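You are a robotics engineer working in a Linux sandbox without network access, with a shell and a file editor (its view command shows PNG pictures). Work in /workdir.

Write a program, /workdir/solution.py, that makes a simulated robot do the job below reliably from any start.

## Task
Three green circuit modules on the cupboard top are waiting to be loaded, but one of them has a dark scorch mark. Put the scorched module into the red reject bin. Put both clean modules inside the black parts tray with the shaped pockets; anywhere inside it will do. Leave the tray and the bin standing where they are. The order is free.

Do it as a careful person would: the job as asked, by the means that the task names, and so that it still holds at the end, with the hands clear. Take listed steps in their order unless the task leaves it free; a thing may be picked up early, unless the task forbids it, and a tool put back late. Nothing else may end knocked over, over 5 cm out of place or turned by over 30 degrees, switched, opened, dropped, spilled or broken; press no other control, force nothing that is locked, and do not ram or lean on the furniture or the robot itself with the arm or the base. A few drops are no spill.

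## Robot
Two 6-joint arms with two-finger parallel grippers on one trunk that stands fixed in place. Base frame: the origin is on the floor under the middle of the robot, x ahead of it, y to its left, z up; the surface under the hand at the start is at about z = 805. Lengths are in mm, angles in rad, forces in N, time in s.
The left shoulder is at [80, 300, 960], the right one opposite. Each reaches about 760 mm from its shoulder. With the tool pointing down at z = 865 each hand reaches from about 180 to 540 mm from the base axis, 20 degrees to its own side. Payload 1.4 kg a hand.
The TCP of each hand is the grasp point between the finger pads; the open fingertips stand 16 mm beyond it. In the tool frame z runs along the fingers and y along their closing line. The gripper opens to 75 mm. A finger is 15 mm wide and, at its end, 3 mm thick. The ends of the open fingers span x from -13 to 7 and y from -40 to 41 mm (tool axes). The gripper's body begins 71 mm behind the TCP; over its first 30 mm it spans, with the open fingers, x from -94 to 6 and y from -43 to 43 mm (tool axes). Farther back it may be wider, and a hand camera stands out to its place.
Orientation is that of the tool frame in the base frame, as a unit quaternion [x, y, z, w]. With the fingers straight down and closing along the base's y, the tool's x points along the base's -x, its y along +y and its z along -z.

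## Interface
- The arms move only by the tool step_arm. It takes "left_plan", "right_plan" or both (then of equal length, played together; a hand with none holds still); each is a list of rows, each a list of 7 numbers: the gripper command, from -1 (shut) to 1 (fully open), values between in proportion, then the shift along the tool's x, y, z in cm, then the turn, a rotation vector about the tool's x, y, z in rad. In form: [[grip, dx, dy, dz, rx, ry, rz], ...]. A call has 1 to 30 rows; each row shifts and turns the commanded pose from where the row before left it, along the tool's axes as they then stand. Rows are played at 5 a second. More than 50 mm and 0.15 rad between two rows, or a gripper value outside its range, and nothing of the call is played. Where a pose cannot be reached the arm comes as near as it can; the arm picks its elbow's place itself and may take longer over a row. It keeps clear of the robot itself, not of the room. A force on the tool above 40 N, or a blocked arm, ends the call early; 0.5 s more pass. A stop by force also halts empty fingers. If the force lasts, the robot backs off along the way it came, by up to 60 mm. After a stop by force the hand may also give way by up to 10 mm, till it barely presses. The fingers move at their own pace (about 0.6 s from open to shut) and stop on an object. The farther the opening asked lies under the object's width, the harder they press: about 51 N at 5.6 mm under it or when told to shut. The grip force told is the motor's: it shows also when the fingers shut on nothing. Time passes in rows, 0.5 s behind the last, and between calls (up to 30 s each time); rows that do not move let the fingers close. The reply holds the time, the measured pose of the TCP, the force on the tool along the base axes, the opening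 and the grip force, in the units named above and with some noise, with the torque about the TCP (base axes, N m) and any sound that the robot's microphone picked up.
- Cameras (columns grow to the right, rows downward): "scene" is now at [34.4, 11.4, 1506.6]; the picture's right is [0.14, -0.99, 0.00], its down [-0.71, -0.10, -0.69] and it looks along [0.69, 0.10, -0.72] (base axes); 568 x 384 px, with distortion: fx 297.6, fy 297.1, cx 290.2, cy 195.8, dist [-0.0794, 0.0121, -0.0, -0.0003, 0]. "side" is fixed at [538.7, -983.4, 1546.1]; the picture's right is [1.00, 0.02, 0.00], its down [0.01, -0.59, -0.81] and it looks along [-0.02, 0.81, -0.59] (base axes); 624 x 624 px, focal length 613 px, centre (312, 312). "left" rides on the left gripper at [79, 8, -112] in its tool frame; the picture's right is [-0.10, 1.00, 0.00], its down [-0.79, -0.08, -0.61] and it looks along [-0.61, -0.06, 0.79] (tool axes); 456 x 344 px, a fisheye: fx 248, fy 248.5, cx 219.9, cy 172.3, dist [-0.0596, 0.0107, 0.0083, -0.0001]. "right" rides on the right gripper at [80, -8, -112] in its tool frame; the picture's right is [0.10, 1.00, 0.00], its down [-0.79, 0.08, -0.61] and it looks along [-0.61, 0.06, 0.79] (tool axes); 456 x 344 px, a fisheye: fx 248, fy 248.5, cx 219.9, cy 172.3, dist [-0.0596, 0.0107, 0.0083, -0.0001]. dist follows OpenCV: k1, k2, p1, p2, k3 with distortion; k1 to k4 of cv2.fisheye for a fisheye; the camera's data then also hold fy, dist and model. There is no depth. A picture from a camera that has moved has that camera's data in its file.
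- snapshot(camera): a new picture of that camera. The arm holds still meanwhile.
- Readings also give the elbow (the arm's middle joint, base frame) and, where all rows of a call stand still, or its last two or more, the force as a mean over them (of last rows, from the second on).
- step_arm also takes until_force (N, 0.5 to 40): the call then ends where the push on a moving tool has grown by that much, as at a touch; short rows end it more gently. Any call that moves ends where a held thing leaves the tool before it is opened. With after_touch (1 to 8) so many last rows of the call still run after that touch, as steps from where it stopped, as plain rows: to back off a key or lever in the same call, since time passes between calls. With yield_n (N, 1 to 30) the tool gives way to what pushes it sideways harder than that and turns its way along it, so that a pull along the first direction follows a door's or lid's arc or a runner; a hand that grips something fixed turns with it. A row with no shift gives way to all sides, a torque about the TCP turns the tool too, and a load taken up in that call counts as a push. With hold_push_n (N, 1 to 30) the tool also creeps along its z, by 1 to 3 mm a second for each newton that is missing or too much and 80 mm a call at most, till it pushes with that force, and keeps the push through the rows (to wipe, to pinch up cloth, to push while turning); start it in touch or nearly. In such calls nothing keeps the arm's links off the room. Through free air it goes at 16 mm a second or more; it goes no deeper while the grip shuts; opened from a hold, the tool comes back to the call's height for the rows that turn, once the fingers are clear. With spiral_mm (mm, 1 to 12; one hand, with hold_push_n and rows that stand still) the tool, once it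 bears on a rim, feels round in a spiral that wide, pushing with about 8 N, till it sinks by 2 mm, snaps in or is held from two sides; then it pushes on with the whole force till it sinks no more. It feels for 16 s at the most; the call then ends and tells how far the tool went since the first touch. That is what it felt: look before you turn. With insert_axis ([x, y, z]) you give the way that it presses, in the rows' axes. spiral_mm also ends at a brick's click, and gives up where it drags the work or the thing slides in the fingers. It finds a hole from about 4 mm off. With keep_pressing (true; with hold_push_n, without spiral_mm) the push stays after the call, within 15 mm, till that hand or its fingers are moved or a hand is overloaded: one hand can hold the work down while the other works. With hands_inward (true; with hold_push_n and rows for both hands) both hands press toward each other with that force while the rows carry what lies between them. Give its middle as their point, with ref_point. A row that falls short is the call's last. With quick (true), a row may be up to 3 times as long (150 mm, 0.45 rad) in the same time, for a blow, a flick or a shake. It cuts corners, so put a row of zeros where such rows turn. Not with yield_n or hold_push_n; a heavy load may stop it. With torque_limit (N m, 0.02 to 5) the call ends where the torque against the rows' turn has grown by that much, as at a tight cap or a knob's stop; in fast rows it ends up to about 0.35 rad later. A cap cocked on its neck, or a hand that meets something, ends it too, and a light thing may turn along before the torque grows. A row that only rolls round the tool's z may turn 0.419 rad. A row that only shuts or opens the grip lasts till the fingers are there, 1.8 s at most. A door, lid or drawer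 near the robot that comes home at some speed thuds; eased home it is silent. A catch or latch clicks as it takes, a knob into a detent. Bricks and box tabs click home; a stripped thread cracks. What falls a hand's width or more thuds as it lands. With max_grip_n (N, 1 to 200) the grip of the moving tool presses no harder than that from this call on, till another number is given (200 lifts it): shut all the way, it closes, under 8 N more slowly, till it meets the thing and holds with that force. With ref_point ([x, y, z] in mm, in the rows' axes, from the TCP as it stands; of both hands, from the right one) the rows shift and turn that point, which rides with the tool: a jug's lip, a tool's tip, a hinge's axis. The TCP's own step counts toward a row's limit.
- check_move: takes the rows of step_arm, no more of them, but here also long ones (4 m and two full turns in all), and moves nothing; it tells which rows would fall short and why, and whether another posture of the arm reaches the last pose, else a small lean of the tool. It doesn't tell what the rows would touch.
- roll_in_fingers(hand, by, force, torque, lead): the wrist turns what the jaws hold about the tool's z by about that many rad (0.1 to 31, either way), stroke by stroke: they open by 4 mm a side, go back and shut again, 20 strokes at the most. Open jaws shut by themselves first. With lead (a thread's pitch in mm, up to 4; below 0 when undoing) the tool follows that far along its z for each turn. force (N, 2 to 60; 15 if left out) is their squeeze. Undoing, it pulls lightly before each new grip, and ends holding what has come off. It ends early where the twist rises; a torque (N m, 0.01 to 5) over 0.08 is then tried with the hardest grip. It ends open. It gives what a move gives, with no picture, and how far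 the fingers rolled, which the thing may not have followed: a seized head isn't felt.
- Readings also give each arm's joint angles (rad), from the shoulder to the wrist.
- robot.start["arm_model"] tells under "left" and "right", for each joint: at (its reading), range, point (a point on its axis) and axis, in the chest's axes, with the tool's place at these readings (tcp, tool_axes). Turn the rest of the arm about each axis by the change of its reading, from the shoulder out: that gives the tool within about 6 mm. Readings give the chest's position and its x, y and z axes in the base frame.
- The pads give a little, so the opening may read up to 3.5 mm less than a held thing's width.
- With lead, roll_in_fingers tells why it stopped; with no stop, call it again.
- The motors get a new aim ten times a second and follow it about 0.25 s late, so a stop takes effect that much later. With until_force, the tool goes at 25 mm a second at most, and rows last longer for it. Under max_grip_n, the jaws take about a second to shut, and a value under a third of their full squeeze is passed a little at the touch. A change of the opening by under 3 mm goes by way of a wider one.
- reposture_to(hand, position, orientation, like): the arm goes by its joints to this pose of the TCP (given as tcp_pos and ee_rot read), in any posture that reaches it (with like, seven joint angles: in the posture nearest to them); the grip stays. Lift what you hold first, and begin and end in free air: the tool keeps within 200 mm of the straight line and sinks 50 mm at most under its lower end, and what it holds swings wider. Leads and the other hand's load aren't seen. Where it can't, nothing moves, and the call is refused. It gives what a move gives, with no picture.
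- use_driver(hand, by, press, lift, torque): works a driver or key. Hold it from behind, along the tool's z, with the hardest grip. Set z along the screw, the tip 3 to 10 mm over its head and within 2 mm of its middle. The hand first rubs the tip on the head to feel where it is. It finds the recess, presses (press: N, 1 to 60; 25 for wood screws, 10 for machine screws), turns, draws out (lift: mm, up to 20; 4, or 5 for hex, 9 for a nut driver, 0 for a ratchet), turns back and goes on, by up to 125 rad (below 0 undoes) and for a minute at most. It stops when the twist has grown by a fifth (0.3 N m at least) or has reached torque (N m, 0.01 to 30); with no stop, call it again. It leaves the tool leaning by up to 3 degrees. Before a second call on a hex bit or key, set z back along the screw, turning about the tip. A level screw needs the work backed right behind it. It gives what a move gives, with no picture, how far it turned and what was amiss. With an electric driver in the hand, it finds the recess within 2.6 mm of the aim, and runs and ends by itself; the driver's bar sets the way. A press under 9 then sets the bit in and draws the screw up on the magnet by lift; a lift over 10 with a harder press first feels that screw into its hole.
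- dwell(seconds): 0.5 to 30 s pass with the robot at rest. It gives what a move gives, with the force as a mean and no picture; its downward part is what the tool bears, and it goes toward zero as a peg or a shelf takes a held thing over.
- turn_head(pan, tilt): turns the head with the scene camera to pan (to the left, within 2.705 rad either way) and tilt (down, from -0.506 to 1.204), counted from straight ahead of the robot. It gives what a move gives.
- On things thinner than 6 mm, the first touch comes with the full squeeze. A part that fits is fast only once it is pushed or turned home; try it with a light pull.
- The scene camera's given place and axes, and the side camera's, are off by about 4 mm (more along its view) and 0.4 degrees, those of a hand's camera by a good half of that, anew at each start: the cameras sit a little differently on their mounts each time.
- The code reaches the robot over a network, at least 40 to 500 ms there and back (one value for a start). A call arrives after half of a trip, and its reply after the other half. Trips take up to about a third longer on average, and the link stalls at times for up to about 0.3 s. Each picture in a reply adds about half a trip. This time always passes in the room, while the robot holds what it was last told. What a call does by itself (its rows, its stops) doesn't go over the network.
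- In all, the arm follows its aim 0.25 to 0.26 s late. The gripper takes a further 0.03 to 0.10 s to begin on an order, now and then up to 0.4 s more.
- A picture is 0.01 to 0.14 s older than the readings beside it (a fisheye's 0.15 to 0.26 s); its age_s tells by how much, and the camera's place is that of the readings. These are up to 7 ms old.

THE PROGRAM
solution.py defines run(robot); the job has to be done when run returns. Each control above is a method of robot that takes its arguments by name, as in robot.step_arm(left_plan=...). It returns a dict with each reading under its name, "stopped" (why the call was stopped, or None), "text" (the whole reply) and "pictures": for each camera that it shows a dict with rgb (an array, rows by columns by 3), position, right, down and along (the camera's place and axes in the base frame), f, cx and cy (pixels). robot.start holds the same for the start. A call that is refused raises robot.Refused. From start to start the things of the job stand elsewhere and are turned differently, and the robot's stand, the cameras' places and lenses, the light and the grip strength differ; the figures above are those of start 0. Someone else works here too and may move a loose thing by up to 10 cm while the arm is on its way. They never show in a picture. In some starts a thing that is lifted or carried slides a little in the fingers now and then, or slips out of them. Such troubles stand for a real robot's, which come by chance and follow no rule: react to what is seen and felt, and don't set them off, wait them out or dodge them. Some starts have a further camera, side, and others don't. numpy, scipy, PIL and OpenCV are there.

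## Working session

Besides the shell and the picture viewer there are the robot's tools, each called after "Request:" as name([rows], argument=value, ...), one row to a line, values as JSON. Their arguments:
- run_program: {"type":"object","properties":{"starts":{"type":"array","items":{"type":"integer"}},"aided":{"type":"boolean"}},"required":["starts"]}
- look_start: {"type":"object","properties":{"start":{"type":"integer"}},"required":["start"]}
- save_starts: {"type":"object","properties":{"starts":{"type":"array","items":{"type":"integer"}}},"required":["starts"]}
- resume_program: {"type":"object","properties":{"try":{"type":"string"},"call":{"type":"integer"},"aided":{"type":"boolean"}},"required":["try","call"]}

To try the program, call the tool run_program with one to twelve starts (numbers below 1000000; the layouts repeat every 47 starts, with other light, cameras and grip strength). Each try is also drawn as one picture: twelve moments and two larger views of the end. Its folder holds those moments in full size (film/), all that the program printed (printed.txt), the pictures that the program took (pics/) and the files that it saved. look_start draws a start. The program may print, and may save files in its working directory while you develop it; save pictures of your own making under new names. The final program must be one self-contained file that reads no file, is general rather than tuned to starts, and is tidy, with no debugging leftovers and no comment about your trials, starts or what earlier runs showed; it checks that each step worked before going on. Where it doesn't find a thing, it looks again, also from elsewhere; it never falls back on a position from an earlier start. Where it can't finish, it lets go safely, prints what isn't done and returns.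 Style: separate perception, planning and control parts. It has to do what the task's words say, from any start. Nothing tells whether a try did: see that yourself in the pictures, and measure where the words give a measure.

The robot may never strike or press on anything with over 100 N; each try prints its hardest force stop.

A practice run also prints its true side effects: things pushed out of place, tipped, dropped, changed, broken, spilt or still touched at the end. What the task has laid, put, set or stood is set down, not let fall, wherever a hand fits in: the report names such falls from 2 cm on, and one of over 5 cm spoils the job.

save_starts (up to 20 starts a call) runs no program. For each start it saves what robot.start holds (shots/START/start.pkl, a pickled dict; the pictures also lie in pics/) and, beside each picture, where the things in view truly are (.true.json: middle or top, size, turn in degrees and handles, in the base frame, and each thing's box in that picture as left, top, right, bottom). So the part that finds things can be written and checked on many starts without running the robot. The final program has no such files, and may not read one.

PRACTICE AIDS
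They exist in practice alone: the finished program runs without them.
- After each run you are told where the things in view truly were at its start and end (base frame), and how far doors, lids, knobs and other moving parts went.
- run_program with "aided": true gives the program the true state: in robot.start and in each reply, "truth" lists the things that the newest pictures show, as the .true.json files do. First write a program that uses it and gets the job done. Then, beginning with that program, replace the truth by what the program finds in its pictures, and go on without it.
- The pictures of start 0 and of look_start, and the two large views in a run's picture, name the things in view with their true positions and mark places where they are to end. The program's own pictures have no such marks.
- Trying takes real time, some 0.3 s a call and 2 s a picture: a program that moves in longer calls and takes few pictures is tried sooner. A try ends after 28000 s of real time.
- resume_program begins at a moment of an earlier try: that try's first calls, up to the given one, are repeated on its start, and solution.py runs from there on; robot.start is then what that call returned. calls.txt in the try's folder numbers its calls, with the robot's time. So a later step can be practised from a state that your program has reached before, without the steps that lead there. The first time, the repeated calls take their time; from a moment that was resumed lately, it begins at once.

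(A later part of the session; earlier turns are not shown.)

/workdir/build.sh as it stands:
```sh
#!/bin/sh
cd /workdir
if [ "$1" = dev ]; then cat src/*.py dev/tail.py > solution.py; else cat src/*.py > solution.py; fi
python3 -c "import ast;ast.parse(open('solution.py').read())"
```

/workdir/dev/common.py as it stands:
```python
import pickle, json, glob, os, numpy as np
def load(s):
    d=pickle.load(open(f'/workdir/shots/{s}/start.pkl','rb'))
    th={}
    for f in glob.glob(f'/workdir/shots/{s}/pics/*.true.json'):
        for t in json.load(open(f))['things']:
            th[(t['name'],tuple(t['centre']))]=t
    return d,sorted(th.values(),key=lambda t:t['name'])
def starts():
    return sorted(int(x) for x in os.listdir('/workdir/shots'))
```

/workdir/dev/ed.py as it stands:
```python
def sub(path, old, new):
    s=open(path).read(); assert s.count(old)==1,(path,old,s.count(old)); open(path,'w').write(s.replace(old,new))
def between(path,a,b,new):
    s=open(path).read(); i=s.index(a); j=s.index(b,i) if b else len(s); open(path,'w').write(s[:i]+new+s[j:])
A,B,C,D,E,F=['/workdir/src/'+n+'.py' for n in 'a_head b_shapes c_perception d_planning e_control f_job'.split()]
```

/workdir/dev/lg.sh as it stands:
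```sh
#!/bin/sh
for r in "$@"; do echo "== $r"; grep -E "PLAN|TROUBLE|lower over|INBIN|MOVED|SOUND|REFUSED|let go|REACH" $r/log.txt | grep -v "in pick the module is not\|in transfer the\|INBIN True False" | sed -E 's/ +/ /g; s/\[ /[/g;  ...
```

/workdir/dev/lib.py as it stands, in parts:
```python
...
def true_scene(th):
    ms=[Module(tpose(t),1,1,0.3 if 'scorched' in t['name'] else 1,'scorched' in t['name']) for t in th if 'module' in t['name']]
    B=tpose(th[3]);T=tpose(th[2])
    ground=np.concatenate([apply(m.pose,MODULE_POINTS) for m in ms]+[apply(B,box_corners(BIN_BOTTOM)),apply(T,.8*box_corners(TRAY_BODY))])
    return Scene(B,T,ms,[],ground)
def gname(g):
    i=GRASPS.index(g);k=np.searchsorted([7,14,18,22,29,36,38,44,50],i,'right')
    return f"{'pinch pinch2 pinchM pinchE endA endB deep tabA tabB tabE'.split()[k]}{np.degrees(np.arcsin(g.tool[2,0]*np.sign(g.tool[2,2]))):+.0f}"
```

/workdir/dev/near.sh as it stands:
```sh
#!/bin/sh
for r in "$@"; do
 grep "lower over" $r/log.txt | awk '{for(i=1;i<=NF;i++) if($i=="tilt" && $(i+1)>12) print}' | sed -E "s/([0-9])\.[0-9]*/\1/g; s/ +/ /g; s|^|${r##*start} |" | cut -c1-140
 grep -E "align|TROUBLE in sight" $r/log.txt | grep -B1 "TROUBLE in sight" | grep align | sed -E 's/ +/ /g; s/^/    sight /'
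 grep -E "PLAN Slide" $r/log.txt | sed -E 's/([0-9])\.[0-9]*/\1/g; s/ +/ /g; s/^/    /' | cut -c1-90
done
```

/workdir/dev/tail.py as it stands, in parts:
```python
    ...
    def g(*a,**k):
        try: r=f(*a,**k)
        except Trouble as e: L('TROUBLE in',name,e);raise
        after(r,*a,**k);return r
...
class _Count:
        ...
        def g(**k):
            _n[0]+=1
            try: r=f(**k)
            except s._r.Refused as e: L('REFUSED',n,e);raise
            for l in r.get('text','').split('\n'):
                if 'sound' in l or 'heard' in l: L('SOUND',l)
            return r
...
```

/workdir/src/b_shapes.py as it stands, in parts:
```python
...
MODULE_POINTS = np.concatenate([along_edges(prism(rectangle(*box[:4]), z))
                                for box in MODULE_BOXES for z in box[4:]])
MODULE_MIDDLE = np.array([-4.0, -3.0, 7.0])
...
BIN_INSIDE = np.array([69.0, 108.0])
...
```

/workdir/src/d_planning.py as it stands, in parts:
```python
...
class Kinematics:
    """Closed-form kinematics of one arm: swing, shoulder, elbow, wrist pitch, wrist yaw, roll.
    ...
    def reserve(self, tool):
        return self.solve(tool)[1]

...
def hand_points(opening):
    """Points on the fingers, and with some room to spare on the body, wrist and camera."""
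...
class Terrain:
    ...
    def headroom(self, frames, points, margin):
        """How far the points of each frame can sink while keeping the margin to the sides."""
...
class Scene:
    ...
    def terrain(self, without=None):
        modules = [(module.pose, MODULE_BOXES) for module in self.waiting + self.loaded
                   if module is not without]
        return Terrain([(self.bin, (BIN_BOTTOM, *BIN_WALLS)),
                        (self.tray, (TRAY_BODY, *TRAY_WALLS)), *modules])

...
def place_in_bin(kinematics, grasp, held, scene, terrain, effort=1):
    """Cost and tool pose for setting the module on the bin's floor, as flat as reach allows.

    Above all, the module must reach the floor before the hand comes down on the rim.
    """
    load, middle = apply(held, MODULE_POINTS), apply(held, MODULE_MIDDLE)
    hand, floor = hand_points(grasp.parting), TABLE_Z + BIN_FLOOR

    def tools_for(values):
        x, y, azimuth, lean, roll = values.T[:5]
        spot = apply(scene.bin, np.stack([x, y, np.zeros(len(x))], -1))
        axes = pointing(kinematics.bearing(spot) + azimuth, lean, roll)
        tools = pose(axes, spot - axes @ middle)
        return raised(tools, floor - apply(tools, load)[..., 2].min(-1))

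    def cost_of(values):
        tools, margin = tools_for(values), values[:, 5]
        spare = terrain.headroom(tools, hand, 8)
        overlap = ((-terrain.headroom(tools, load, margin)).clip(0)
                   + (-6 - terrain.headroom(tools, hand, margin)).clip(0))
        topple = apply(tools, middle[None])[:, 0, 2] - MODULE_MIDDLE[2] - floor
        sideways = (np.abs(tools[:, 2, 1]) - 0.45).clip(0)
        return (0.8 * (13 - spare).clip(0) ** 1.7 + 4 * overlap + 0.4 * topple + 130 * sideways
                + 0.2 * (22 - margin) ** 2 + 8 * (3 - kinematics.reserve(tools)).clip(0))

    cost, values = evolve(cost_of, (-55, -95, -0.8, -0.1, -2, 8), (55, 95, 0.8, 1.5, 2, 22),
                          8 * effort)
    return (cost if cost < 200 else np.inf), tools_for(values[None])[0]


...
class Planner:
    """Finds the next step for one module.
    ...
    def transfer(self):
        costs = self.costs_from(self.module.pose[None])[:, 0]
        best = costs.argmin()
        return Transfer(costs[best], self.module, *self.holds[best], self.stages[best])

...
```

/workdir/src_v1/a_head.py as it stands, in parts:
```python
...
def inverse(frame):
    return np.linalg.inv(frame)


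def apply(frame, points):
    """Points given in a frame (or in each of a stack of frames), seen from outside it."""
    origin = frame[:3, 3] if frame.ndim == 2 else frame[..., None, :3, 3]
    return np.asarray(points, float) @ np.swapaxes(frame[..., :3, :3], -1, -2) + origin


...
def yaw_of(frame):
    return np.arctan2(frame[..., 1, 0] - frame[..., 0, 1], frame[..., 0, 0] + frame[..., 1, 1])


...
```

```bash
cd /workdir && cat src/c_perception.py
```

```text
# ======================================================================================
# Perception
# ======================================================================================

ALL_TURNS = np.radians(np.arange(0, 360, 10))
LEVEL = about("z", ALL_TURNS)
FLIPPED = LEVEL @ FACE_DOWN[:3, :3]
ON_EDGE = np.concatenate([LEVEL @ about(axis, np.radians(-96)) for axis in "xy"])
TIPPED, TIPPED_OVER = (
    np.array([about("z", side) @ about("y", tilt) @ about("z", yaw) for tilt, stride in tilts
              for side in ALL_TURNS[::stride] for yaw in np.radians(np.arange(0, 360, 15))])
    for tilts in ([(0.3, 6), (0.7, 3)], [(np.pi - 0.6, 3)]))
# How far a pose may lie from where it is expected, along and about its three axes.
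LEVEL_SLACK = (30, 30, 0.1, 0.001, 0.001, 0.4)
TIPPED_SLACK = (30, 30, 4, 0.1, 0.1, 0.4)
HAND_SLACK = (30, 30, 20, 0.05, 0.05, 0.4)
LOOSE_SLACK = (30, 30, 30, 0.3, 0.3, 0.4)
GRIP_SLACK = (4, 1, 4, 0.005, 0.08, 0.005)
SURE_MATCH, FAIR_MATCH, FAINT_MATCH = 0.7, 0.55, 0.3
SCORCH_SHADE = 0.62


def fill(image, points, colour):
    """Paint the convex hull of points given in (fractional) pixels."""
    hull = cv2.convexHull(np.round(np.clip(points, -4000, 4000) * 16).astype(np.int32))
    cv2.fillConvexPoly(image, hull, colour, cv2.LINE_8, 4)


def blur(image, sigma):
    return cv2.GaussianBlur(image, (0, 0), max(sigma, 0.3))


class View:
    """A picture with its camera, and a mask of the pixels that the robot does not hide."""

    def __init__(self, picture):
        self.rgb = np.asarray(picture["rgb"], np.float32)
        axes = np.array([picture["right"], picture["down"], picture["along"]], float).T
        self.pose = pose(axes, picture["position"])
        self.focal = np.array([picture["f"], picture.get("fy", picture["f"])], float)
        self.centre = np.array([picture["cx"], picture["cy"]], float) - 0.5
        self.dist = np.array(picture.get("dist", np.zeros(5)), float)
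        self.fisheye = picture.get("model") == "fisheye"
        self.free = np.ones(self.rgb.shape[:2], np.uint8)
        if self.fisheye:
            row, column = np.indices(self.free.shape)
            radius = np.hypot(column - self.centre[0], row - self.centre[1])
            self.free[radius > self.focal[0]] = 0

    def project(self, points):
        x, y, z = np.moveaxis((points - self.pose[:3, 3]) @ self.pose[:3, :3], -1, 0)
        radius = np.hypot(x, y) + 1e-9
        if self.fisheye:
            angle = np.minimum(np.arctan2(radius, z), 1.7)
            bent = angle * np.polyval([*self.dist[::-1], 1], angle ** 2)
        else:
            slope = np.minimum(radius / np.maximum(z, 1), 3)
            bent = slope * np.polyval([*self.dist[[4, 1, 0]], 1], slope ** 2)
        return np.stack([x, y], -1) * (bent / radius)[..., None] * self.focal + self.centre

    def hide(self, solids, border):
        """Mask out convex solids (given by their corners) with a border in pixels."""
        for corners in solids:
            fill(self.free, self.project(corners), 0)
        self.free = cv2.erode(self.free, np.ones((2 * border + 1,) * 2, np.uint8))

    def sample(self, points):
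        """Colour at a 2-D array of points in space, and whether each is in free sight."""
        where = self.project(points).astype(np.float32)
        colour = cv2.remap(self.rgb, where, None, cv2.INTER_LINEAR,
                           borderMode=cv2.BORDER_REPLICATE)
        return colour, cv2.remap(self.free, where, None, cv2.INTER_NEAREST) > 0

    def eye_in(self, frame):
        return apply(inverse(frame), self.pose[:3, 3])

    def pixel_size_at(self, frame):
        return np.linalg.norm(self.eye_in(frame)) / self.focal[0]


@dataclass(eq=False)
class Module:
    pose: np.ndarray
    match: float      # correlation of the picture with the drawn module
    seen: float       # share of the module in free sight
    shade: float      # brightness where a scorch mark would be, relative to the bare board
    scorched: bool

    @property
    def face_down(self):
        return bool(self.pose[2, 2] < 0)

    @property
    def steep(self):
        return bool(abs(self.pose[2, 2]) < 0.7)

    @property
    def on_table(self):
        """Whether it lies flat on its back on the cupboard top."""
        heights = apply(self.pose, INNER_SPOTS)[:, 2] - TABLE_Z
        return not self.face_down and np.abs(heights - BOARD_TOP).max() < 2


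def flat_grid(half, cell):
    """Square grid of points in the plane z = 0."""
    ticks = np.arange(-int(half / cell), int(half / cell) + 1) * cell
    x, y = np.meshgrid(ticks, ticks)
    return np.stack([x, y, np.zeros(x.shape)], -1)


def draw_module(frame, eye, scorched, grid, backdrop):
    """A module as seen from the eye, cast onto a flat grid: its colour, height and cover.

    The module's frame and the eye are given in the frame of the grid.
    """
    fine = 4
    scale, size = fine / (grid[0, 1, 0] - grid[0, 0, 0]), fine * len(grid)
    canvas = np.empty((size, size, 4), np.uint8)
    cv2.rectangle(canvas, (0, 0), (size, size), (*backdrop, 0), -1)

    def paint(outline, foot, top, colour):
        ray = apply(frame, prism(outline, foot, top)) - eye
        shadow = eye - ray * eye[2] / np.minimum(ray[:, 2:], -1)
        fill(canvas, shadow[:, :2] * scale + (size - 1) / 2, (*colour, 4 * max(foot + top, 10)))

    face = FRONT + (SCORCH_MARK if scorched else CLEAN_PADS) + COMPONENTS
    for outline, foot, top, colour, side in face if apply(inverse(frame), eye)[2] > 0 else BACK:
        if top != foot:
            paint(outline, foot, top, side)
        paint(outline, top, top, colour)
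    small = cv2.resize(canvas, grid.shape[:2], interpolation=cv2.INTER_AREA).astype(np.float32)
    return small[..., :3].copy(), np.maximum(small[..., 3] / 8, BOARD_TOP / 2), small[..., 3] > 0


def widened(mask, cells):
    kernel = np.ones((2 * abs(int(cells)) + 1,) * 2, np.uint8)
    return (cv2.dilate if cells > 0 else cv2.erode)(mask.astype(np.uint8), kernel) > 0


def detail(image, mask, sigma, from_behind):
    """Contrast of the masked part of an image at one scale, free of shading and colour cast.

    The plain back of a module differs from a shadow only in its tint.
    """
    if from_behind:
        image = np.repeat(100 * (image[..., 1:2] + 20) / (image[..., 2:] + 20), 3, -1)
    mask = mask.astype(np.float32)
    fine, broad = (blur(image * mask[..., None], s) / (blur(mask, s)[..., None] + 1e-6) + 8
                   for s in (sigma, 3 + 2.5 * sigma))
    return np.log(fine / broad)


def resting(view, frame, height):
    """A module's pose, moved along the line of sight till its lowest point is at that height."""
    ray = frame[:3, 3] - view.pose[:3, 3]
    return shifted(frame, ray * (height - apply(frame, MODULE_POINTS)[:, 2].min()) / ray[2])


def backdrop_at(spot):
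    return TABLE_COLOUR if spot[2] < TABLE_Z + TRAY_DECK / 2 else TRAY_COLOUR


def search_module(view, spot, radius, attitudes, cell=3.0):
    """Best pose of a module that rests within the radius of a spot, in one of the attitudes."""
    plane = raised(pose(np.eye(3), spot), BOARD_TOP)
    image, free = view.sample(apply(plane, flat_grid(90 + radius, cell / 2)))
    image, free = blur(image, 1.0)[::2, ::2], free[::2, ::2].astype(np.float32)
    eye = view.eye_in(plane)
    from_behind = attitudes[0, :, 2] @ eye < 0
    image = detail(image, free, 0.7, from_behind).mean(-1) * free
    grid, best = flat_grid(90, cell), (-np.inf, None)

    def sweep(a, b):
        return cv2.matchTemplate(a, b, cv2.TM_CCORR)

    for axes, scorched in product(attitudes, {False, not from_behind}):
        frame = pose(axes, -BOARD_TOP * axes[:, 2])
        colour, _, cover = draw_module(frame, eye, scorched, grid, backdrop_at(spot))
        mask = widened(cover, 1).astype(np.float32)
        drawn = detail(colour, np.ones_like(mask), 0.9, from_behind).mean(-1) * mask
        power = np.maximum(sweep(free, drawn ** 2), 0.5 * (drawn ** 2).sum() + 1e-6)
        score = sweep(image, drawn) / np.sqrt(power * (sweep(image ** 2, mask).clip(0) + 1))
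        _, top, _, at = cv2.minMaxLoc(score)
        if top > best[0]:
            x, y = (np.array(at) - (len(score) - 1) / 2) * cell
            best = (top, shifted(plane @ frame, (x, y, 0)))
    return resting(view, best[1], spot[2])


def shade_of(view, frame):
    """Brightness at the place of the scorch mark relative to the bare board (nan: not seen)."""
    if view.eye_in(frame)[2] < 0:
        return np.nan
    colour, free = view.sample(apply(frame, np.stack([MARK_SPOTS, PLAIN_SPOTS])))
    mark, plain = (np.median(c[f] if f.any() else c) for c, f in zip(colour[..., 1], free))
    return float(mark / max(plain, 1))


def compare_module(view, frame, scorched, sigma, backdrop):
    """Compare the picture with a module drawn at a pose, both blurred by sigma.

    Returns the correlation, the share in sight, and the normal equations for a better pose.
    """
    middle, pixel = np.array([0, 0, BOARD_TOP]), view.pixel_size_at(frame)
    eye = view.eye_in(frame)
    from_behind = eye[2] < 0
    backdrop = TABLE_COLOUR if from_behind else backdrop
    screen = pose(Rotation.align_vectors([eye - middle], [[0, 0, 1]])[0].as_matrix(), middle)
    cell = max(np.clip(0.7 * pixel, 0.8, 1.6), sigma / 2)
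    grid, distance = flat_grid(85, cell), np.linalg.norm(eye - middle)
    drawn, height, cover = draw_module(inverse(screen), np.array([0, 0, distance]), scorched,
                                       grid, backdrop or GREEN)
    image, free = view.sample(apply(frame @ screen, grid))
    used = widened(cover, 2 + sigma / cell if backdrop else -1) & free
    if abs(eye[2]) < 2 * BOARD_TOP or used.sum() <= 0.15 * cover.sum():
        return 0.0, 0.0, np.zeros((6, 6)), np.zeros(6)

    drawn = detail(blur(drawn, 0.6 * pixel / cell), used, sigma / cell, from_behind)
    image = detail(image, used, sigma / cell, from_behind)
    power = np.mean(drawn[used] ** 2) + 1e-6
    image *= np.sqrt(power / (np.mean(image[used] ** 2) + 1e-6))
    error = image - drawn
    weight = 1 / (1 + blur((error ** 2).mean(-1) * used, 1.5)[used] / (0.6 * sigma * power))

    slope_y, slope_x = (g[used] for g in np.gradient((drawn + image) / 2, cell, axis=(0, 1)))
    slope_z = (slope_x * grid[used][:, :1] + slope_y * grid[used][:, 1:2]) / distance
    ray = apply(screen, grid[used]) - eye
    depth = (np.abs(height[used] - eye[2]) / np.abs(ray[:, 2]).clip(1)).clip(0.6, 1.6)[:, None]
    slope = np.stack([slope_x, slope_y, slope_z], -1) @ screen[:3, :3].T / depth[..., None]
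    lever = (eye + ray * depth)[:, None]
    jacobian = -np.concatenate([slope, np.cross(lever, slope)], -1).reshape(-1, 6)
    trusted = jacobian.T * np.repeat(weight, 3) * (cell / np.hypot(sigma, pixel)) ** 2 / (5 * power)
    match = np.mean(image[used] * drawn[used]) / power
    return match, free[cover].mean(), trusted @ jacobian, trusted @ error[used].ravel()


def align_module(view, start, slack, scorched, backdrop, pivot=np.eye(4)):
    """Refine a module's pose, from coarse to fine, till its drawing lies on the picture.

    The slack counts in the axes of the pivot, which is a pose in the module's frame.
    Whether it is scorched, and the backdrop (the colour round it), are None if they are not known.
    """
    axes, lever = pivot[:3, :3].T, np.cross(pivot[:3, 3], np.eye(3))
    to_pivot = np.block([[axes, axes @ lever], [np.zeros((3, 3)), axes]])
    frame = start
    for sigma, tilt in ((4, 0.1), (2, 0.6), (1, 1)):     # only fine detail tells the tilt
        stiffness = to_pivot.T / np.multiply(slack, (1, 1, 1, tilt, tilt, 1)) ** 2
        marked = shade_of(view, frame) < SCORCH_SHADE if scorched is None else scorched
        for _ in range(8):
            match, seen, normal, gradient = compare_module(view, frame, marked, sigma, backdrop)
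            moved = inverse(start @ pivot) @ frame @ pivot
            pull = stiffness @ np.r_[moved[:3, 3], to_vector(moved[:3, :3])]
            step = np.linalg.solve(normal + stiffness @ to_pivot, gradient - pull)
            frame = frame @ pose(from_vector(step[3:]), step[:3])
            if np.linalg.norm(step * [1, 1, 1, 40, 40, 40]) < 0.1 * sigma:
                break
    return Module(frame, float(match), float(seen), shade_of(view, frame), marked)


def within(frame, half_size, points):
    """Whether the points lie over a rectangle round the frame's origin."""
    return (np.abs(apply(inverse(frame), points)[..., :2]) < half_size).all(-1)


def table_colour(view):
    """The colour that the cupboard top has in the picture."""
    x, y = np.meshgrid(np.arange(400, 750, 10.0), np.arange(-450, 450, 10.0))
    colour, free = view.sample(np.stack([x, y, np.full(x.shape, TABLE_Z)], -1))
    colour = colour[free] if free.any() else view.rgb[0]
    light = colour[colour[:, 1] >= 0.5 * np.percentile(view.rgb[..., 1], 97)]
    return np.maximum(np.percentile(light if len(light) else colour, 65, axis=0), 1)


def green_spots(view, height, count, region, cell=4.0):
    """The places of a region that look most like a circuit board, the likeliest first."""
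    x, y = np.meshgrid(np.arange(180, 980, cell), np.arange(-800, 800, cell))
    points = np.stack([x, y, np.full(x.shape, height + BOARD_TOP)], -1)
    image, free = view.sample(points)
    red, green, blue = np.moveaxis(image / table_colour(view), -1, 0)
    tint = ((green - blue - np.maximum(red - green, 0) / 2).clip(0) * free).astype(np.float32)
    score = (blur(tint, 18 / cell) - blur(tint, 60 / cell)) * region(points)
    spots = []
    for _ in range(count):
        at = np.unravel_index(score.argmax(), score.shape)
        if score[at] < 0.016:
            break
        spots.append(np.array([x[at], y[at], height]))
        score[np.hypot(x - x[at], y - y[at]) < 70] = 0
    return spots


def cast(frame, eye, points, height):
    """Where the lines of sight to the points cross a height, as x and y in a frame."""
    eye, points = apply(inverse(frame), eye), apply(inverse(frame), points)
    return (eye + (points - eye) * (height - eye[2]) / (points - eye)[..., 2:])[..., :2]


def covers(module, eye, points):
    """Whether a module lies on the line of sight to any of the points."""
    x, y = cast(module.pose, eye, points, BOARD_TOP).T
    return any(((x0 < x) & (x < x1) & (y0 < y) & (y < y1)).any()
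               for x0, x1, y0, y1, _, _ in (BOARD, TAB))


def distinct(modules, eye):
    """The best matched modules, three at most, less those in the place of a better one."""
    kept = []
    for module in sorted(modules, key=lambda module: -module.match):
        if not any(covers(other, eye, apply(module.pose, INNER_SPOTS)) for other in kept):
            kept.append(module)
    return kept[:3]


def modules_at(view, spot, attitudes):
    """Good fits near a spot: one at most that shows its face, and one that shows its back."""
    slack = LEVEL_SLACK if attitudes is LEVEL and spot[2] == TABLE_Z else TIPPED_SLACK
    facing = attitudes[:, :, 2] @ (view.pose[:3, 3] - spot) > 0
    for side in set(facing):
        start = search_module(view, spot, 42, attitudes[facing == side])
        level = pose(start[:3, :3].T, np.zeros(3))
        module = align_module(view, start, slack, None, backdrop_at(spot), level)
        if attitudes is not LEVEL:
            module.pose = resting(view, module.pose, spot[2])
        if module.match > SURE_MATCH and module.seen > 0.6:
            yield module


def find_modules(view, tray, known, count):
    """The known modules and those that a picture shows on the cupboard top or on the tray.

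    Overturned and tipped ones are only searched for while fewer than the count have been found.
    """
    eye, found = view.pose[:3, 3], list(known)

    def over_tray(points):
        return np.abs(cast(tray, eye, points, TRAY_RIM)).max(-1) < TRAY_OUTSIDE

    spots = (green_spots(view, TABLE_Z, 6, lambda points: ~over_tray(points))
             + green_spots(view, TABLE_Z + TRAY_DECK, 4, over_tray))
    for kinds, spot in product(([LEVEL], [FLIPPED, ON_EDGE], [TIPPED], [TIPPED_OVER]), spots):
        settled = known if kinds[0] is LEVEL else found
        if len(settled) < count and not any(covers(module, eye, [spot]) for module in settled):
            for attitudes in kinds:
                found = distinct([*found, *modules_at(view, spot, attitudes)], eye)
    return found


def label(modules, untouched, handled):
    """Only one of the three modules is scorched: the darkest.

    One that shows its back is taken for the one that lay there before, else for the one that has
    just been handled, unless the faces of the others tell otherwise.
    """
    def shade(module):
        if np.isfinite(module.shade):
            return module.shade
        same = next((other for other in untouched
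                     if not other.on_table and gap(other.pose, module.pose)[0] < 70), handled)
        return SCORCH_SHADE + (-0.02 if same and same.scorched else 0.02)

    darkest = min(modules, key=shade, default=None)
    return [replace(module, scorched=module is darkest
                    and (len(modules) == 3 or shade(module) < SCORCH_SHADE)) for module in modules]


def find_again(view, module, search):
    """A known module in a close picture, from a camera whose place is only roughly known."""
    spot = np.r_[module.pose[:2, 3], apply(module.pose, MODULE_POINTS)[:, 2].min()]
    attitudes = about("z", np.radians([-12, -6, 0, 6, 12])) @ module.pose[:3, :3]

    def fit(start):
        slack = HAND_SLACK if module.on_table else LOOSE_SLACK
        return align_module(view, start, slack, module.scorched, backdrop_at(spot))

    best = fit(module.pose)
    for height in (0, 25, -20) if search else ():
        other = fit(search_module(view, spot + (0, 0, height), 54, attitudes))
        best = other if other.match > best.match + 0.02 else best
        if best.match > SURE_MATCH:
            break
    return best


def find_in_fingers(view, tool, held, scorched):
    """A module that was held at a pose in the tool frame, and may have slid or swung since."""
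    def fit(start):
        eye = view.eye_in(tool @ start)
        edge_on = abs(eye[2]) < 0.42 * np.linalg.norm(eye)
        slack = np.multiply(GRIP_SLACK, 0.05 if edge_on else 1)
        return align_module(view, tool @ start, slack, scorched, None, inverse(start))

    module = fit(held)
    if module.match > SURE_MATCH:
        return module
    starts = [pose(about("y", turn / 4), (x, 0, 10 + z)) @ shifted(held, (0, 0, -10))
              for x, z, turn in product((-10, -5, 0, 5, 10), (-2, 3, 8), range(-2, 3))]
    starts.sort(key=lambda start: -compare_module(view, tool @ start, scorched, 2, None)[0])
    other = max(map(fit, starts[:3]), key=lambda module: module.match)
    return other if other.match > module.match + 0.08 else module


def bin_holds_module(view, frame, cell=4.0):
    """Whether a good patch of what is seen through the bin's open top is not red."""
    x, y = np.meshgrid(*(np.arange(6 - half, half - 6, cell) for half in BIN_INSIDE))
    points = apply(frame, np.stack([x, y, np.full(x.shape, 30)], -1))
    colour, free = view.sample(points)
    through_top = (np.abs(cast(frame, view.pose[:3, 3], points, BIN_RIM)) < BIN_INSIDE).all(-1)
    covered = free & through_top & (colour[..., 1] > 0.6 * colour[..., 0])
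    return bool(covered.sum() * cell ** 2 > 1200)


class Silhouette:
    """Finds a level thing by how its convex solids cover the pixels that look like it."""

    FINE = 2

    def __init__(self, view, likeness, solids, turns):
        self.view, self.solids, self.turns = view, solids, turns
        self.likeness = cv2.resize((likeness.clip(-1, 1) * view.free).astype(np.float32), None,
                                   fx=self.FINE, fy=self.FINE, interpolation=cv2.INTER_LINEAR)

    def pixels(self, points):
        return ((self.view.project(points) + 0.5) * self.FINE - 0.5).astype(np.float32)

    def cover(self, frame):
        mask = np.zeros(self.likeness.shape, np.uint8)
        for solid in self.solids:
            fill(mask, self.pixels(apply(frame, solid)), 1)
        return mask.view(bool)

    def overlap(self, frame):
        """How well the thing at that pose agrees with the picture, from 0 to 1."""
        inside = self.cover(frame)
        around = widened(inside, 8 * self.FINE) & ~inside
        hits = (self.likeness[inside] > 0).sum()
        misses = (self.likeness[inside] < 0).sum() + (self.likeness[around] > 0).sum()
        return hits / max(hits + misses, 0.5 * inside.sum(), 1)

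    def refine(self, frame, step, calls):
        """The best pose near the given one, with its score."""
        def frame_of(values):
            return standing(values[0], values[1], TABLE_Z, values[2] / 100)

        values = np.r_[frame[:2, 3], 100 * yaw_of(frame)]
        options = {"initial_simplex": np.vstack([values, values + step * np.eye(3)]),
                   "maxfev": calls, "xatol": 0.2}
        result = minimize(lambda v: -self.likeness[self.cover(frame_of(v))].sum(), values,
                          method="Nelder-Mead", options=options)
        return frame_of(result.x), -result.fun

    def find(self):
        corners, cell = np.concatenate(self.solids), 10.0
        size = int(np.ptp(corners[:, :2], axis=0).mean() / cell)
        x, y = np.meshgrid(np.arange(290, 1050, cell), np.arange(-900, 900, cell))
        points = np.stack([x, y, np.full(x.shape, TABLE_Z + 65)], -1)
        plan = cv2.remap(self.likeness, self.pixels(points), None, cv2.INTER_LINEAR)
        inner, outer = (cv2.blur(plan, (n, n), borderType=cv2.BORDER_CONSTANT)
                        for n in (size, size + 14))
        at = np.unravel_index((inner - 0.6 * outer).argmax(), plan.shape)
        rough = [self.refine(standing(x[at], y[at], TABLE_Z, yaw), 25, 70) for yaw in self.turns]
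        rough.sort(key=lambda fit: -fit[1])
        return max((self.refine(frame, 6, 90) for frame, _ in rough[:3]), key=lambda fit: fit[1])[0]

    def track(self, frame):
        """The same pose, unless the picture shows the thing clearly elsewhere."""
        now = self.refine(frame, 40, 120)[0]
        moved = gap(frame, now)[0] > 12 and self.overlap(now) > self.overlap(frame) + 0.08
        return now if moved else frame


def bin_in(view):
    red, green, blue = np.moveaxis(view.rgb / table_colour(view), -1, 0)
    redness = (red - np.maximum(green, blue)) / (red + 0.1)
    solids = [box_corners(box) for box in (*BIN_WALLS, BIN_BOTTOM)]
    return Silhouette(view, (redness - 0.24) / 0.16, solids, ALL_TURNS[::3])


def tray_in(view):
    darkness = (0.55 - (view.rgb / table_colour(view)).max(-1)) / 0.15
    solids = [box_corners(TRAY_BODY), prism(TRAY_OUTLINE, TRAY_DECK, TRAY_RIM)]
    return Silhouette(view, darkness, solids, ALL_TURNS[:18:3])
```

```bash
cd /workdir && ls runs | tail -30; dev/lg.sh runs/037_start61; dev/near.sh runs/036_* runs/037_* | grep lower; cat runs/037_start61/printed.txt | tail -20; ls runs/037_start61; cat dev/lib.py
```

```text
030_start31
031_start31
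032_start31
033_start31
034_start31
035_start31
036_start47
036_start48
036_start49
036_start50
036_start51
036_start52
036_start53
036_start54
036_start55
036_start56
036_start57
036_start58
037_start59
037_start60
037_start61
037_start62
037_start63
037_start64
037_start65
037_start66
037_start67
037_start68
037_start69
037_start70
== runs/037_start61
[8] left c [384 105 805 85] $6 pinch2+12 None
[36] lower over -3.7087450677425977 pred [536 309 883] yaw 138 tilt 1 low 867 true ([538, 306, 886], 138, 2, [869, 903])
[43] right S [418 -120 805 -80] $105 pinch+0 [430 -79 805 -22]
[71] lower over 5.932169277210846 pred [430 -79 820] yaw -23 tilt 1 low 805 true ([434, -85, 820], -24, 0, [805, 835])
[78] left S [428 -84 805 -24] $81 endA-25 None
[126] lower over 12.138000491544744 pred [739 -22 880] yaw -118 tilt 102 low 824 true ([732, -21, 866], -125, 100, [806, 927])
[134] INBIN True True
[138] left c [553 50 805 20 ] $14 pinch+34 None
[174] lower over -0.29399470801956795 pred [604 447 887] yaw 49 tilt 3 low 869 true ([606, 440, 888], 50, 3, [869, 907])
[181] none
47 [43] lower over -5 pred [ 709 -436 849] yaw 161 tilt 62 low 802 true ([695, -444, 855], 162, 60, [809, 901])
48 [43] lower over 4 pred [ 632 -320 872] yaw -110 tilt 52 low 813 true ([638, -323, 865], -100, 48, [809, 922])
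49 [79] lower over 6 pred [ 735 -257 879] yaw -132 tilt 66 low 814 true ([731, -243, 874], -109, 65, [809, 940])
50 [129] lower over 4 pred [ 771 -218 878] yaw -124 tilt 74 low 813 true ([783, -207, 872], -99, 68, [809, 935])
51 [78] lower over -7 pred [ 794 -384 863] yaw -78 tilt 80 low 801 true ([786, -379, 872], -86, 83, [809, 934])
52 [42] lower over 12 pred [ 776 -427 888 ] yaw -117 tilt 77 low 823 true ([768, -424, 874], -110, 77, [809, 939])
53 [90] lower over 3 pred [ 683 -147 870] yaw -122 tilt 54 low 811 true ([673, -158, 866], -113, 47, [809, 923])
54 [59] lower over -3 pred [ 651 -217 848] yaw -23 tilt 25 low 806 true ([643, -208, 849], -24, 23, [809, 890])
55 [77] lower over 2 pred [ 753 -334 876] yaw -133 tilt 82 low 809 true ([756, -334, 877], -93, 79, [809, 944])
56 [42] lower over 3 pred [ 609 -304 844] yaw -171 tilt 27 low 811 true ([614, -305, 840], -170, 24, [808, 873])
58 [43] lower over -3 pred [ 632 -156 833 ] yaw -179 tilt 20 low 803 true ([620, -161, 838], -178, 20, [809, 867])
59 [51] lower over 6 pred [ 705 -212 863] yaw -173 tilt 70 low 817 true ([696, -208, 855], -171, 69, [809, 900])
60 [77] lower over 14 pred [ 702 -140 876] yaw -171 tilt 50 low 823 true ([696, -144, 862], -161, 49, [809, 916])
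61 [126] lower over 12 pred [739 -22 880] yaw -118 tilt 102 low 824 true ([732, -21, 866], -125, 100, [806, 927])
62 [125] lower over -9 pred [ 525 -470 833] yaw -88 tilt 24 low 796 true ([522, -465, 839], -89, 20, [809, 869])
63 [45] lower over -1 pred [ 622 -295 843] yaw -159 tilt 33 low 807 true ([625, -297, 845], -160, 31, [809, 880])
64 [78] lower over 5 pred [ 647 -512 873] yaw -122 tilt 46 low 814 true ([642, -501, 869], -111, 46, [809, 928])
65 [77] lower over 8 pred [ 668 -268 853] yaw 175 tilt 36 low 816 true ([662, -273, 846], 175, 34, [807, 885])
66 [44] lower over 15 pred [ 784 -326 895] yaw -70 tilt 77 low 825 true ([772, -322, 879], -88, 77, [809, 950])
67 [127] lower over -3 pred [ 642 -451 839 ] yaw -166 tilt 15 low 806 true ([634, -447, 836], -164, 10, [809, 863])
68 [77] lower over 0 pred [ 656 -188 840] yaw -180 tilt 21 low 811 true ([652, -188, 838], -178, 20, [809, 866])
69 [50] lower over 0 pred [ 688 -142 865] yaw -153 tilt 66 low 809 true ([699, -142, 866], -139, 63, [809, 923])
70 [162] lower over 11 pred [ 738 -265 880] yaw -160 tilt 57 low 821 true ([735, -264, 871], -145, 58, [809, 932])
All three modules are sorted.
calls.txt
film
film.png
log.txt
pics
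printed.txt
solution.py
import glob
exec(''.join(open(f).read() for f in sorted(glob.glob('/workdir/src/*.py'))))
np.set_printoptions(precision=2,suppress=True,linewidth=200)
from common import load,starts
def tpose(t): return standing(t['centre'][0],t['centre'][1],805,np.radians(t['yaw']))
def wrap(a,m=360): return (a+m/2)%m-m/2
import json,pickle
def six(T): return np.r_[T[:3,3],np.degrees(to_vector(T[:3,:3]))]
def picture(f):
    d=json.load(open(f[:-4]+'.json'));d['rgb']=cv2.imread(f)[:,:,::-1];return d
def handview(pic,hand,width,start):
    d=load(start)[0];T0=pose(Rotation.from_quat(d[hand+'_ee_rot']).as_matrix(),d[hand+'_tcp_pos'])
    v=View(pic);T=v.pose@inverse(View(d['pictures'][hand]).pose)@T0
    v.hide([apply(T,s) for s in [finger_outline(width,-1),finger_outline(width,1),box_corners((-94, 9, -60, 60, -130, -64))]],5);return v,T
def overlay(v,frames,boxes=MODULE_BOXES):
    im=v.rgb.copy();im[v.free==0]*=[.6,.6,1];im=cv2.resize(im.astype(np.uint8)[:,:,::-1],None,fx=2,fy=2)
    for F in frames:
        for b in boxes:
            cv2.polylines(im,[((v.project(apply(F,prism(rectangle(*b[:4]),b[5])))+.5)*2-.5).round().astype(np.int32)],True,(255,0,255),1)
    return im
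def true_scene(th):
    ms=[Module(tpose(t),1,1,0.3 if 'scorched' in t['name'] else 1,'scorched' in t['name']) for t in th if 'module' in t['name']]
    B=tpose(th[3]);T=tpose(th[2])
    ground=np.concatenate([apply(m.pose,MODULE_POINTS) for m in ms]+[apply(B,box_corners(BIN_BOTTOM)),apply(T,.8*box_corners(TRAY_BODY))])
    return Scene(B,T,ms,[],ground)
def gname(g):
    i=GRASPS.index(g);k=np.searchsorted([7,14,18,22,29,36,38,44,50],i,'right')
    return f"{'pinch pinch2 pinchM pinchE endA endB deep tabA tabB tabE'.split()[k]}{np.degrees(np.arcsin(g.tool[2,0]*np.sign(g.tool[2,2]))):+.0f}"
```

```bash
cd /workdir/dev && cat > t30.py <<'E'
from lib import *
import sys
from multiprocessing import Pool
arms={'left':Kinematics(1),'right':Kinematics(-1)}
def one(s):
    sc=true_scene(load(s)[1]);m=[m for m in sc.waiting if m.scorched][0];sc.waiting=[m]
    o=f'{s} bin {sc.bin[0,3]:.0f},{sc.bin[1,3]:.0f},{np.degrees(yaw_of(sc.bin)):.0f}'
    for i in range(4):
        st=Planner(arms,sc,m,Counter()).transfer()
        if not np.isfinite(st.cost): return o+' none'
        o+=f' > {st.hand[0]} {gname(st.grasp)} ${st.cost:.0f}'
        if st.stage is None: break
        m.pose=st.stage
    ter=sc.terrain(m);g=st.grasp
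    c,T=place_in_bin(arms[st.hand],g,inverse(g.tool),sc,ter,3);P=inverse(sc.bin)@T@inverse(g.tool)
    pts=apply(P,MODULE_POINTS);low=pts[pts[:,2].argmin()]
    return o+f' | ${c:.0f} sp{ter.headroom(T,hand_points(g.parting),8):.0f} t{np.degrees(np.arccos(P[2,2])):.0f} mid {apply(P,MODULE_MIDDLE).round()} low {low[:2].round()} n {P[:2,2]}'
if __name__=='__main__':
    with Pool(4) as p:
        for o in p.imap(one,[int(a) for a in sys.argv[1:]] or range(34)): print(o,flush=True)
E
nproc; time OMP_NUM_THREADS=1 python3 t30.py
```

```text
2
0 bin 698,-438,-21 > r pinchM-12 $27 | $16 sp13 t60 mid [19. 20. 48.] low [ 2. -1.] n [-0.86 -0.03]
1 bin 676,-305,-96 > r pinch2+0 $18 | $13 sp13 t29 mid [ -1. -34.  43.] low [ 43. -74.] n [ 0.23 -0.42]
2 bin 738,-220,177 > r pinchE-25 $39 | $20 sp13 t79 mid [-17.  17.  60.] low [-10. -27.] n [0.98 0.05]
3 bin 806,-152,-29 > r pinch+0 $73 > r pinchM+0 $51 | $43 sp26 t72 mid [ -3. -61.  63.] low [-41. -53.] n [-0.48 -0.82]
4 bin 802,-375,25 > r pinchE+0 $121 | $90 sp1 t69 mid [ 2. 28. 68.] low [ 7. 60.] n [-0.7   0.61]
5 bin 778,-421,135 > r endA-12 $76 | $20 sp14 t75 mid [-2. 20. 62.] low [-12.  60.] n [0.88 0.4 ]
6 bin 716,-147,72 > r pinch2+0 $23 | $20 sp16 t46 mid [-2. 35. 58.] low [-21.  77.] n [-0.53  0.49]
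7 bin 662,-183,156 > r pinch2-12 $17 | $13 sp21 t44 mid [-6. -0. 42.] low [ 20. -54.] n [ 0.7  -0.03]
8 bin 761,-318,-3 > r pinchE-25 $50 | $32 sp9 t76 mid [-13. -21.  70.] low [-27.   1.] n [-0.94 -0.23]
9 bin 627,-319,14 > r pinch2+0 $9 | $8 sp16 t25 mid [-0. 26. 30.] low [-37.  80.] n [-0.42  0.02]
10 bin 713,-316,103 > r pinch2+0 $39 | $27 sp18 t44 mid [ 3. 33. 57.] low [46. 53.] n [0.49 0.5 ]
11 bin 630,-145,4 > r pinch2+24 $17 | $7 sp15 t11 mid [-1.  5. 24.] low [-42.  60.] n [-0.08  0.17]
12 bin 695,-226,-168 > r pinch2-12 $21 | $18 sp19 t55 mid [-15. -25.  56.] low [  7. -69.] n [ 0.82 -0.11]
13 bin 716,-123,9 > r pinchE+0 $41 | $26 sp10 t55 mid [  3. -35.  62.] low [-26.  -7.] n [-0.82  0.09]
14 bin 775,-77,-152 > r pinch+0 $103 > l endA-25 $82 | $20 sp15 t103 mid [ -2. -74.  56.] low [-41. -76.] n [ 0.25 -0.94]
15 bin 549,-469,-88 > r pinch+0 $10 | $6 sp22 t15 mid [ -6. -20.  25.] low [-40. -72.] n [-0.24 -0.1 ]
16 bin 636,-318,23 > r pinch2+12 $12 | $7 sp15 t17 mid [ 3. 25. 26.] low [-35.  80.] n [-0.29  0.06]
17 bin 680,-501,-108 > r pinch2+0 $29 | $23 sp19 t44 mid [  3. -43.  58.] low [ 24. -84.] n [ 0.43 -0.55]
18 bin 682,-294,177 > r pinch+0 $40 > r pinch2+0 $17 | $13 sp14 t37 mid [-7.  4. 43.] low [ 24. -47.] n [ 0.6 -0.1]
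19 bin 806,-372,-170 > r deep-12 $99 | $28 sp14 t75 mid [ 21. -53.  66.] low [ 24. -75.] n [ 0.93 -0.26]
20 bin 646,-470,-161 > r pinch2+24 $19 | $8 sp14 t17 mid [ -3. -35.  30.] low [ 40. -85.] n [ 0.08 -0.29]
21 bin 660,-184,3 > r pinch2+0 $21 | $10 sp17 t33 mid [ 8.  8. 36.] low [-28. -12.] n [-0.55 -0.  ]
22 bin 678,-174,-161 > r pinch2+0 $18 | $16 sp14 t40 mid [ -9. -35.  46.] low [ 22. -84.] n [ 0.63 -0.13]
23 bin 763,-243,121 > r endA+24 $83 > r pinchE+0 $44 | $30 sp13 t59 mid [ 3. 24. 61.] low [45. 27.] n [0.49 0.7 ]
24 bin 613,-379,127 > r pinch2-12 $22 | $8 sp19 t28 mid [-1. -2. 32.] low [38. 18.] n [ 0.46 -0.01]
25 bin 661,-200,-2 > r pinch2+0 $16 | $11 sp16 t34 mid [ 9. -2. 36.] low [-26. -23.] n [-0.56 -0.03]
26 bin 634,-415,-49 > r pinch+0 $15 | $11 sp31 t25 mid [ -1. -31.  37.] low [-34. -78.] n [-0.29 -0.3 ]
27 bin 747,-351,-26 > r pinchE-25 $40 | $22 sp13 t73 mid [ -8. -39.  66.] low [-33. -14.] n [-0.85 -0.44]
28 bin 677,-400,65 > r pinch+34 $33 | $20 sp15 t42 mid [ 2. 35. 56.] low [-27.  73.] n [-0.48  0.46]
29 bin 743,-362,86 > r pinchM+0 $51 | $33 sp12 t54 mid [ 3. 25. 59.] low [47. 32.] n [0.47 0.66]
30 bin 759,-178,-160 > r endA+0 $72 | $17 sp13 t62 mid [ -3. -37.  54.] low [17.  9.] n [ 0.88 -0.04]
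31 bin 745,-290,12 > r pinchE+0 $38 | $24 sp13 t60 mid [ 7.  3. 66.] low [-8. 35.] n [-0.76  0.41]
32 bin 702,-40,92 > r pinchM-12 $29 | $24 sp15 t65 mid [-2. 32. 66.] low [-0. 67.] n [-0.7   0.58]
33 bin 683,-329,-40 > r pinch2-12 $18 | $12 sp19 t43 mid [  7. -23.  41.] low [-20. -47.] n [-0.67 -0.1 ]
real	1m38.526s
user	3m10.654s
sys	0m3.414s
```

```bash
cd /workdir/dev && python3 - <<'E'
from ed import *
sub(D,'''    Above all, the module must reach the floor before the hand comes down on the rim.
    """''','''    Above all, the module must reach the floor before the hand comes down on the rim. Stood on
    edge, it must not be likely to lean out over the low front wall.
    """''')
sub(D,'''        sideways = (np.abs(tools[:, 2, 1]) - 0.45).clip(0)
        return (0.8 * (13 - spare).clip(0) ** 1.7 + 4 * overlap + 0.4 * topple + 130 * sideways
                + 0.2 * (22 - margin) ** 2 + 8 * (3 - kinematics.reserve(tools)).clip(0))
''','''        sideways = (np.abs(tools[:, 2, 1]) - 0.45).clip(0)
        face = (inverse(scene.bin) @ tools @ held)[:, :3, 2]
        frontward = np.max([face[:, 1] * np.sign(face[:, 2] + doubt) for doubt in (-0.2, 0.2)], 0)
        overhang = (topple * (1 + frontward) - values[:, 1] - BIN_INSIDE[1]).clip(0)
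        return (0.8 * (13 - spare).clip(0) ** 1.7 + 4 * overlap + 0.4 * topple + 130 * sideways
                + 0.7 * overhang + 0.2 * (22 - margin) ** 2
                + 8 * (3 - kinematics.reserve(tools)).clip(0))
''')
E
time OMP_NUM_THREADS=1 python3 t30.py 2 3 4 5 8 14 19 23 27 29 30 31 32
```

```text
2 bin 738,-220,177 > r pinchE-12 $37 | $20 sp12 t64 mid [-5. 18. 57.] low [ 12. -26.] n [ 0.9  -0.03]
3 bin 806,-152,-29 > r pinch+0 $77 > r pinchM+0 $55 | $46 sp22 t75 mid [ -1. -66.  64.] low [-38. -55.] n [-0.47 -0.84]
4 bin 802,-375,25 > r deep+0 $124 | $58 sp6 t71 mid [-9. -7. 63.] low [-7. 23.] n [-0.83  0.46]
5 bin 778,-421,135 > r endA-12 $75 | $20 sp13 t75 mid [-1. 24. 62.] low [-10.  65.] n [0.89 0.38]
8 bin 761,-318,-3 > r pinchE-25 $52 | $32 sp9 t76 mid [-12. -22.  70.] low [-24.   2.] n [-0.96 -0.13]
14 bin 775,-77,-152 > r pinch+0 $113 > l pinch+0 $90 | $88 sp19 t77 mid [ -1. -69.  57.] low [ 46. -74.] n [ 0.01 -0.97]
19 bin 806,-372,-170 > r deep-12 $112 | $26 sp11 t78 mid [ 18. -52.  67.] low [ 17. -74.] n [ 0.92 -0.32]
23 bin 763,-243,121 > r endA+24 $72 > r pinch2+12 $33 | $43 sp13 t46 mid [ 4. 14. 59.] low [42. 38.] n [0.48 0.54]
27 bin 747,-351,-26 > r pinchM-25 $40 | $34 sp11 t78 mid [ 19. -45.  70.] low [  5. -21.] n [-0.94 -0.25]
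29 bin 743,-362,86 > r pinchE+0 $47 | $29 sp18 t55 mid [ 3. 22. 59.] low [48. 28.] n [0.47 0.67]
30 bin 759,-178,-160 > r endA-12 $73 | $18 sp16 t76 mid [-16. -28.  57.] low [-12. -67.] n [ 0.97 -0.05]
31 bin 745,-290,12 > r pinchE+0 $44 | $23 sp12 t57 mid [ 3. 30. 62.] low [-6. 71.] n [-0.71  0.44]
32 bin 702,-40,92 > r pinchM+0 $31 | $25 sp17 t52 mid [-5. 35. 63.] low [-16.  74.] n [-0.53  0.59]
real	0m40.906s
user	1m17.400s
sys	0m2.725s
```

```bash
cd /workdir && ./build.sh dev
```

```text
(no output)
```

Request:
run_program(starts=[61,108,98,117], aided=true)

```text
start 61: the program ran to its end; ended at 313 s after 185 calls; force stops 0; side effects: none; picture: runs/038_start61/film.png
truly, at the start (base frame, mm): scorched control module middle [424.0, -122.0, 820.0], turned -80.0 degrees; red reject bin middle [775.0, -77.0, 867.0], turned -152.0 degrees; control module middle [388.0, 106.0, 820.0], turned 85.0 degrees; high parts tray middle [627.0, 383.0, 847.0], turned 1.0 degrees; control module middle [560.0, 52.0, 820.0], turned 20.0 degrees
truly, at the end (base frame, mm): scorched control module middle [760.0, -36.0, 824.0], turned -70.0 degrees; red reject bin middle [775.0, -77.0, 867.0], turned -152.0 degrees; control module middle [538.0, 299.0, 886.0], turned 138.0 degrees; high parts tray middle [627.0, 383.0, 847.0], turned 1.0 degrees; control module middle [608.0, 443.0, 886.0], turned 50.0 degrees
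Looking again: the module is not where it was seen.
All three modules are sorted.

start 108: the program ran to its end; ended at 275 s after 175 calls; force stops 0; side effects: scorched control module was let fall 4 cm into its place; picture: runs/038_start108/film.png
truly, at the start (base frame, mm): scorched control module middle [424.0, -122.0, 820.0], turned -80.0 degrees; red reject bin middle [775.0, -77.0, 867.0], turned -152.0 degrees; control module middle [388.0, 106.0, 820.0], turned 85.0 degrees; high parts tray middle [627.0, 383.0, 847.0], turned 1.0 degrees; control module middle [560.0, 52.0, 820.0], turned 20.0 degrees
truly, at the end (base frame, mm): scorched control module middle [766.0, -41.0, 824.0], turned -55.0 degrees; red reject bin middle [776.0, -77.0, 867.0], turned -152.0 degrees; control module middle [556.0, 350.0, 886.0], turned 139.0 degrees; high parts tray middle [627.0, 383.0, 847.0], turned 1.0 degrees; control module middle [650.0, 461.0, 886.0], turned 51.0 degrees
Looking again: the module is not where it was seen.
All three modules are sorted.

start 98: the program ran to its end; ended at 340 s after 250 calls; force stops 0; side effects: none; picture: runs/038_start98/film.png
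truly, at the start (base frame, mm): scorched control module middle [446.0, -392.0, 820.0], turned -137.0 degrees; red reject bin middle [802.0, -375.0, 867.0], turned 25.0 degrees; control module middle [468.0, -227.0, 820.0], turned -122.0 degrees; high parts tray middle [609.0, 213.0, 847.0], turned -97.0 degrees; control module middle [684.0, -138.0, 820.0], turned 118.0 degrees
truly, at the end (base frame, mm): scorched control module middle [805.0, -370.0, 824.0], turned -149.0 degrees; red reject bin middle [802.0, -375.0, 867.0], turned 25.0 degrees; control module middle [531.0, 169.0, 886.0], turned 129.0 degrees; high parts tray middle [609.0, 213.0, 847.0], turned -97.0 degrees; control module middle [648.0, 295.0, 886.0], turned 44.0 degrees
All three modules are sorted.

start 117: the program ran to its end; ended at 458 s after 287 calls; force stops 0; side effects: none; picture: runs/038_start117/film.png
truly, at the start (base frame, mm): scorched control module middle [545.0, -234.0, 820.0], turned -110.0 degrees; red reject bin middle [763.0, -243.0, 867.0], turned 121.0 degrees; control module middle [449.0, -63.0, 820.0], turned -88.0 degrees; high parts tray middle [570.0, 258.0, 847.0], turned 174.0 degrees; control module middle [587.0, -49.0, 820.0], turned 179.0 degrees
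truly, at the end (base frame, mm): scorched control module middle [739.0, -268.0, 824.0], turned -166.0 degrees; red reject bin middle [763.0, -250.0, 867.0], turned 124.0 degrees; control module middle [502.0, 246.0, 886.0], turned 131.0 degrees; high parts tray middle [570.0, 258.0, 847.0], turned 174.0 degrees; control module middle [629.0, 200.0, 886.0], turned 129.0 degrees
Looking again: the module is not where it was seen.
Looking again: the left arm stopped: stopped in row 2 (left hand): the held thing left the tool; the commanded pose is now the measured one.
All three modules are sorted.
```

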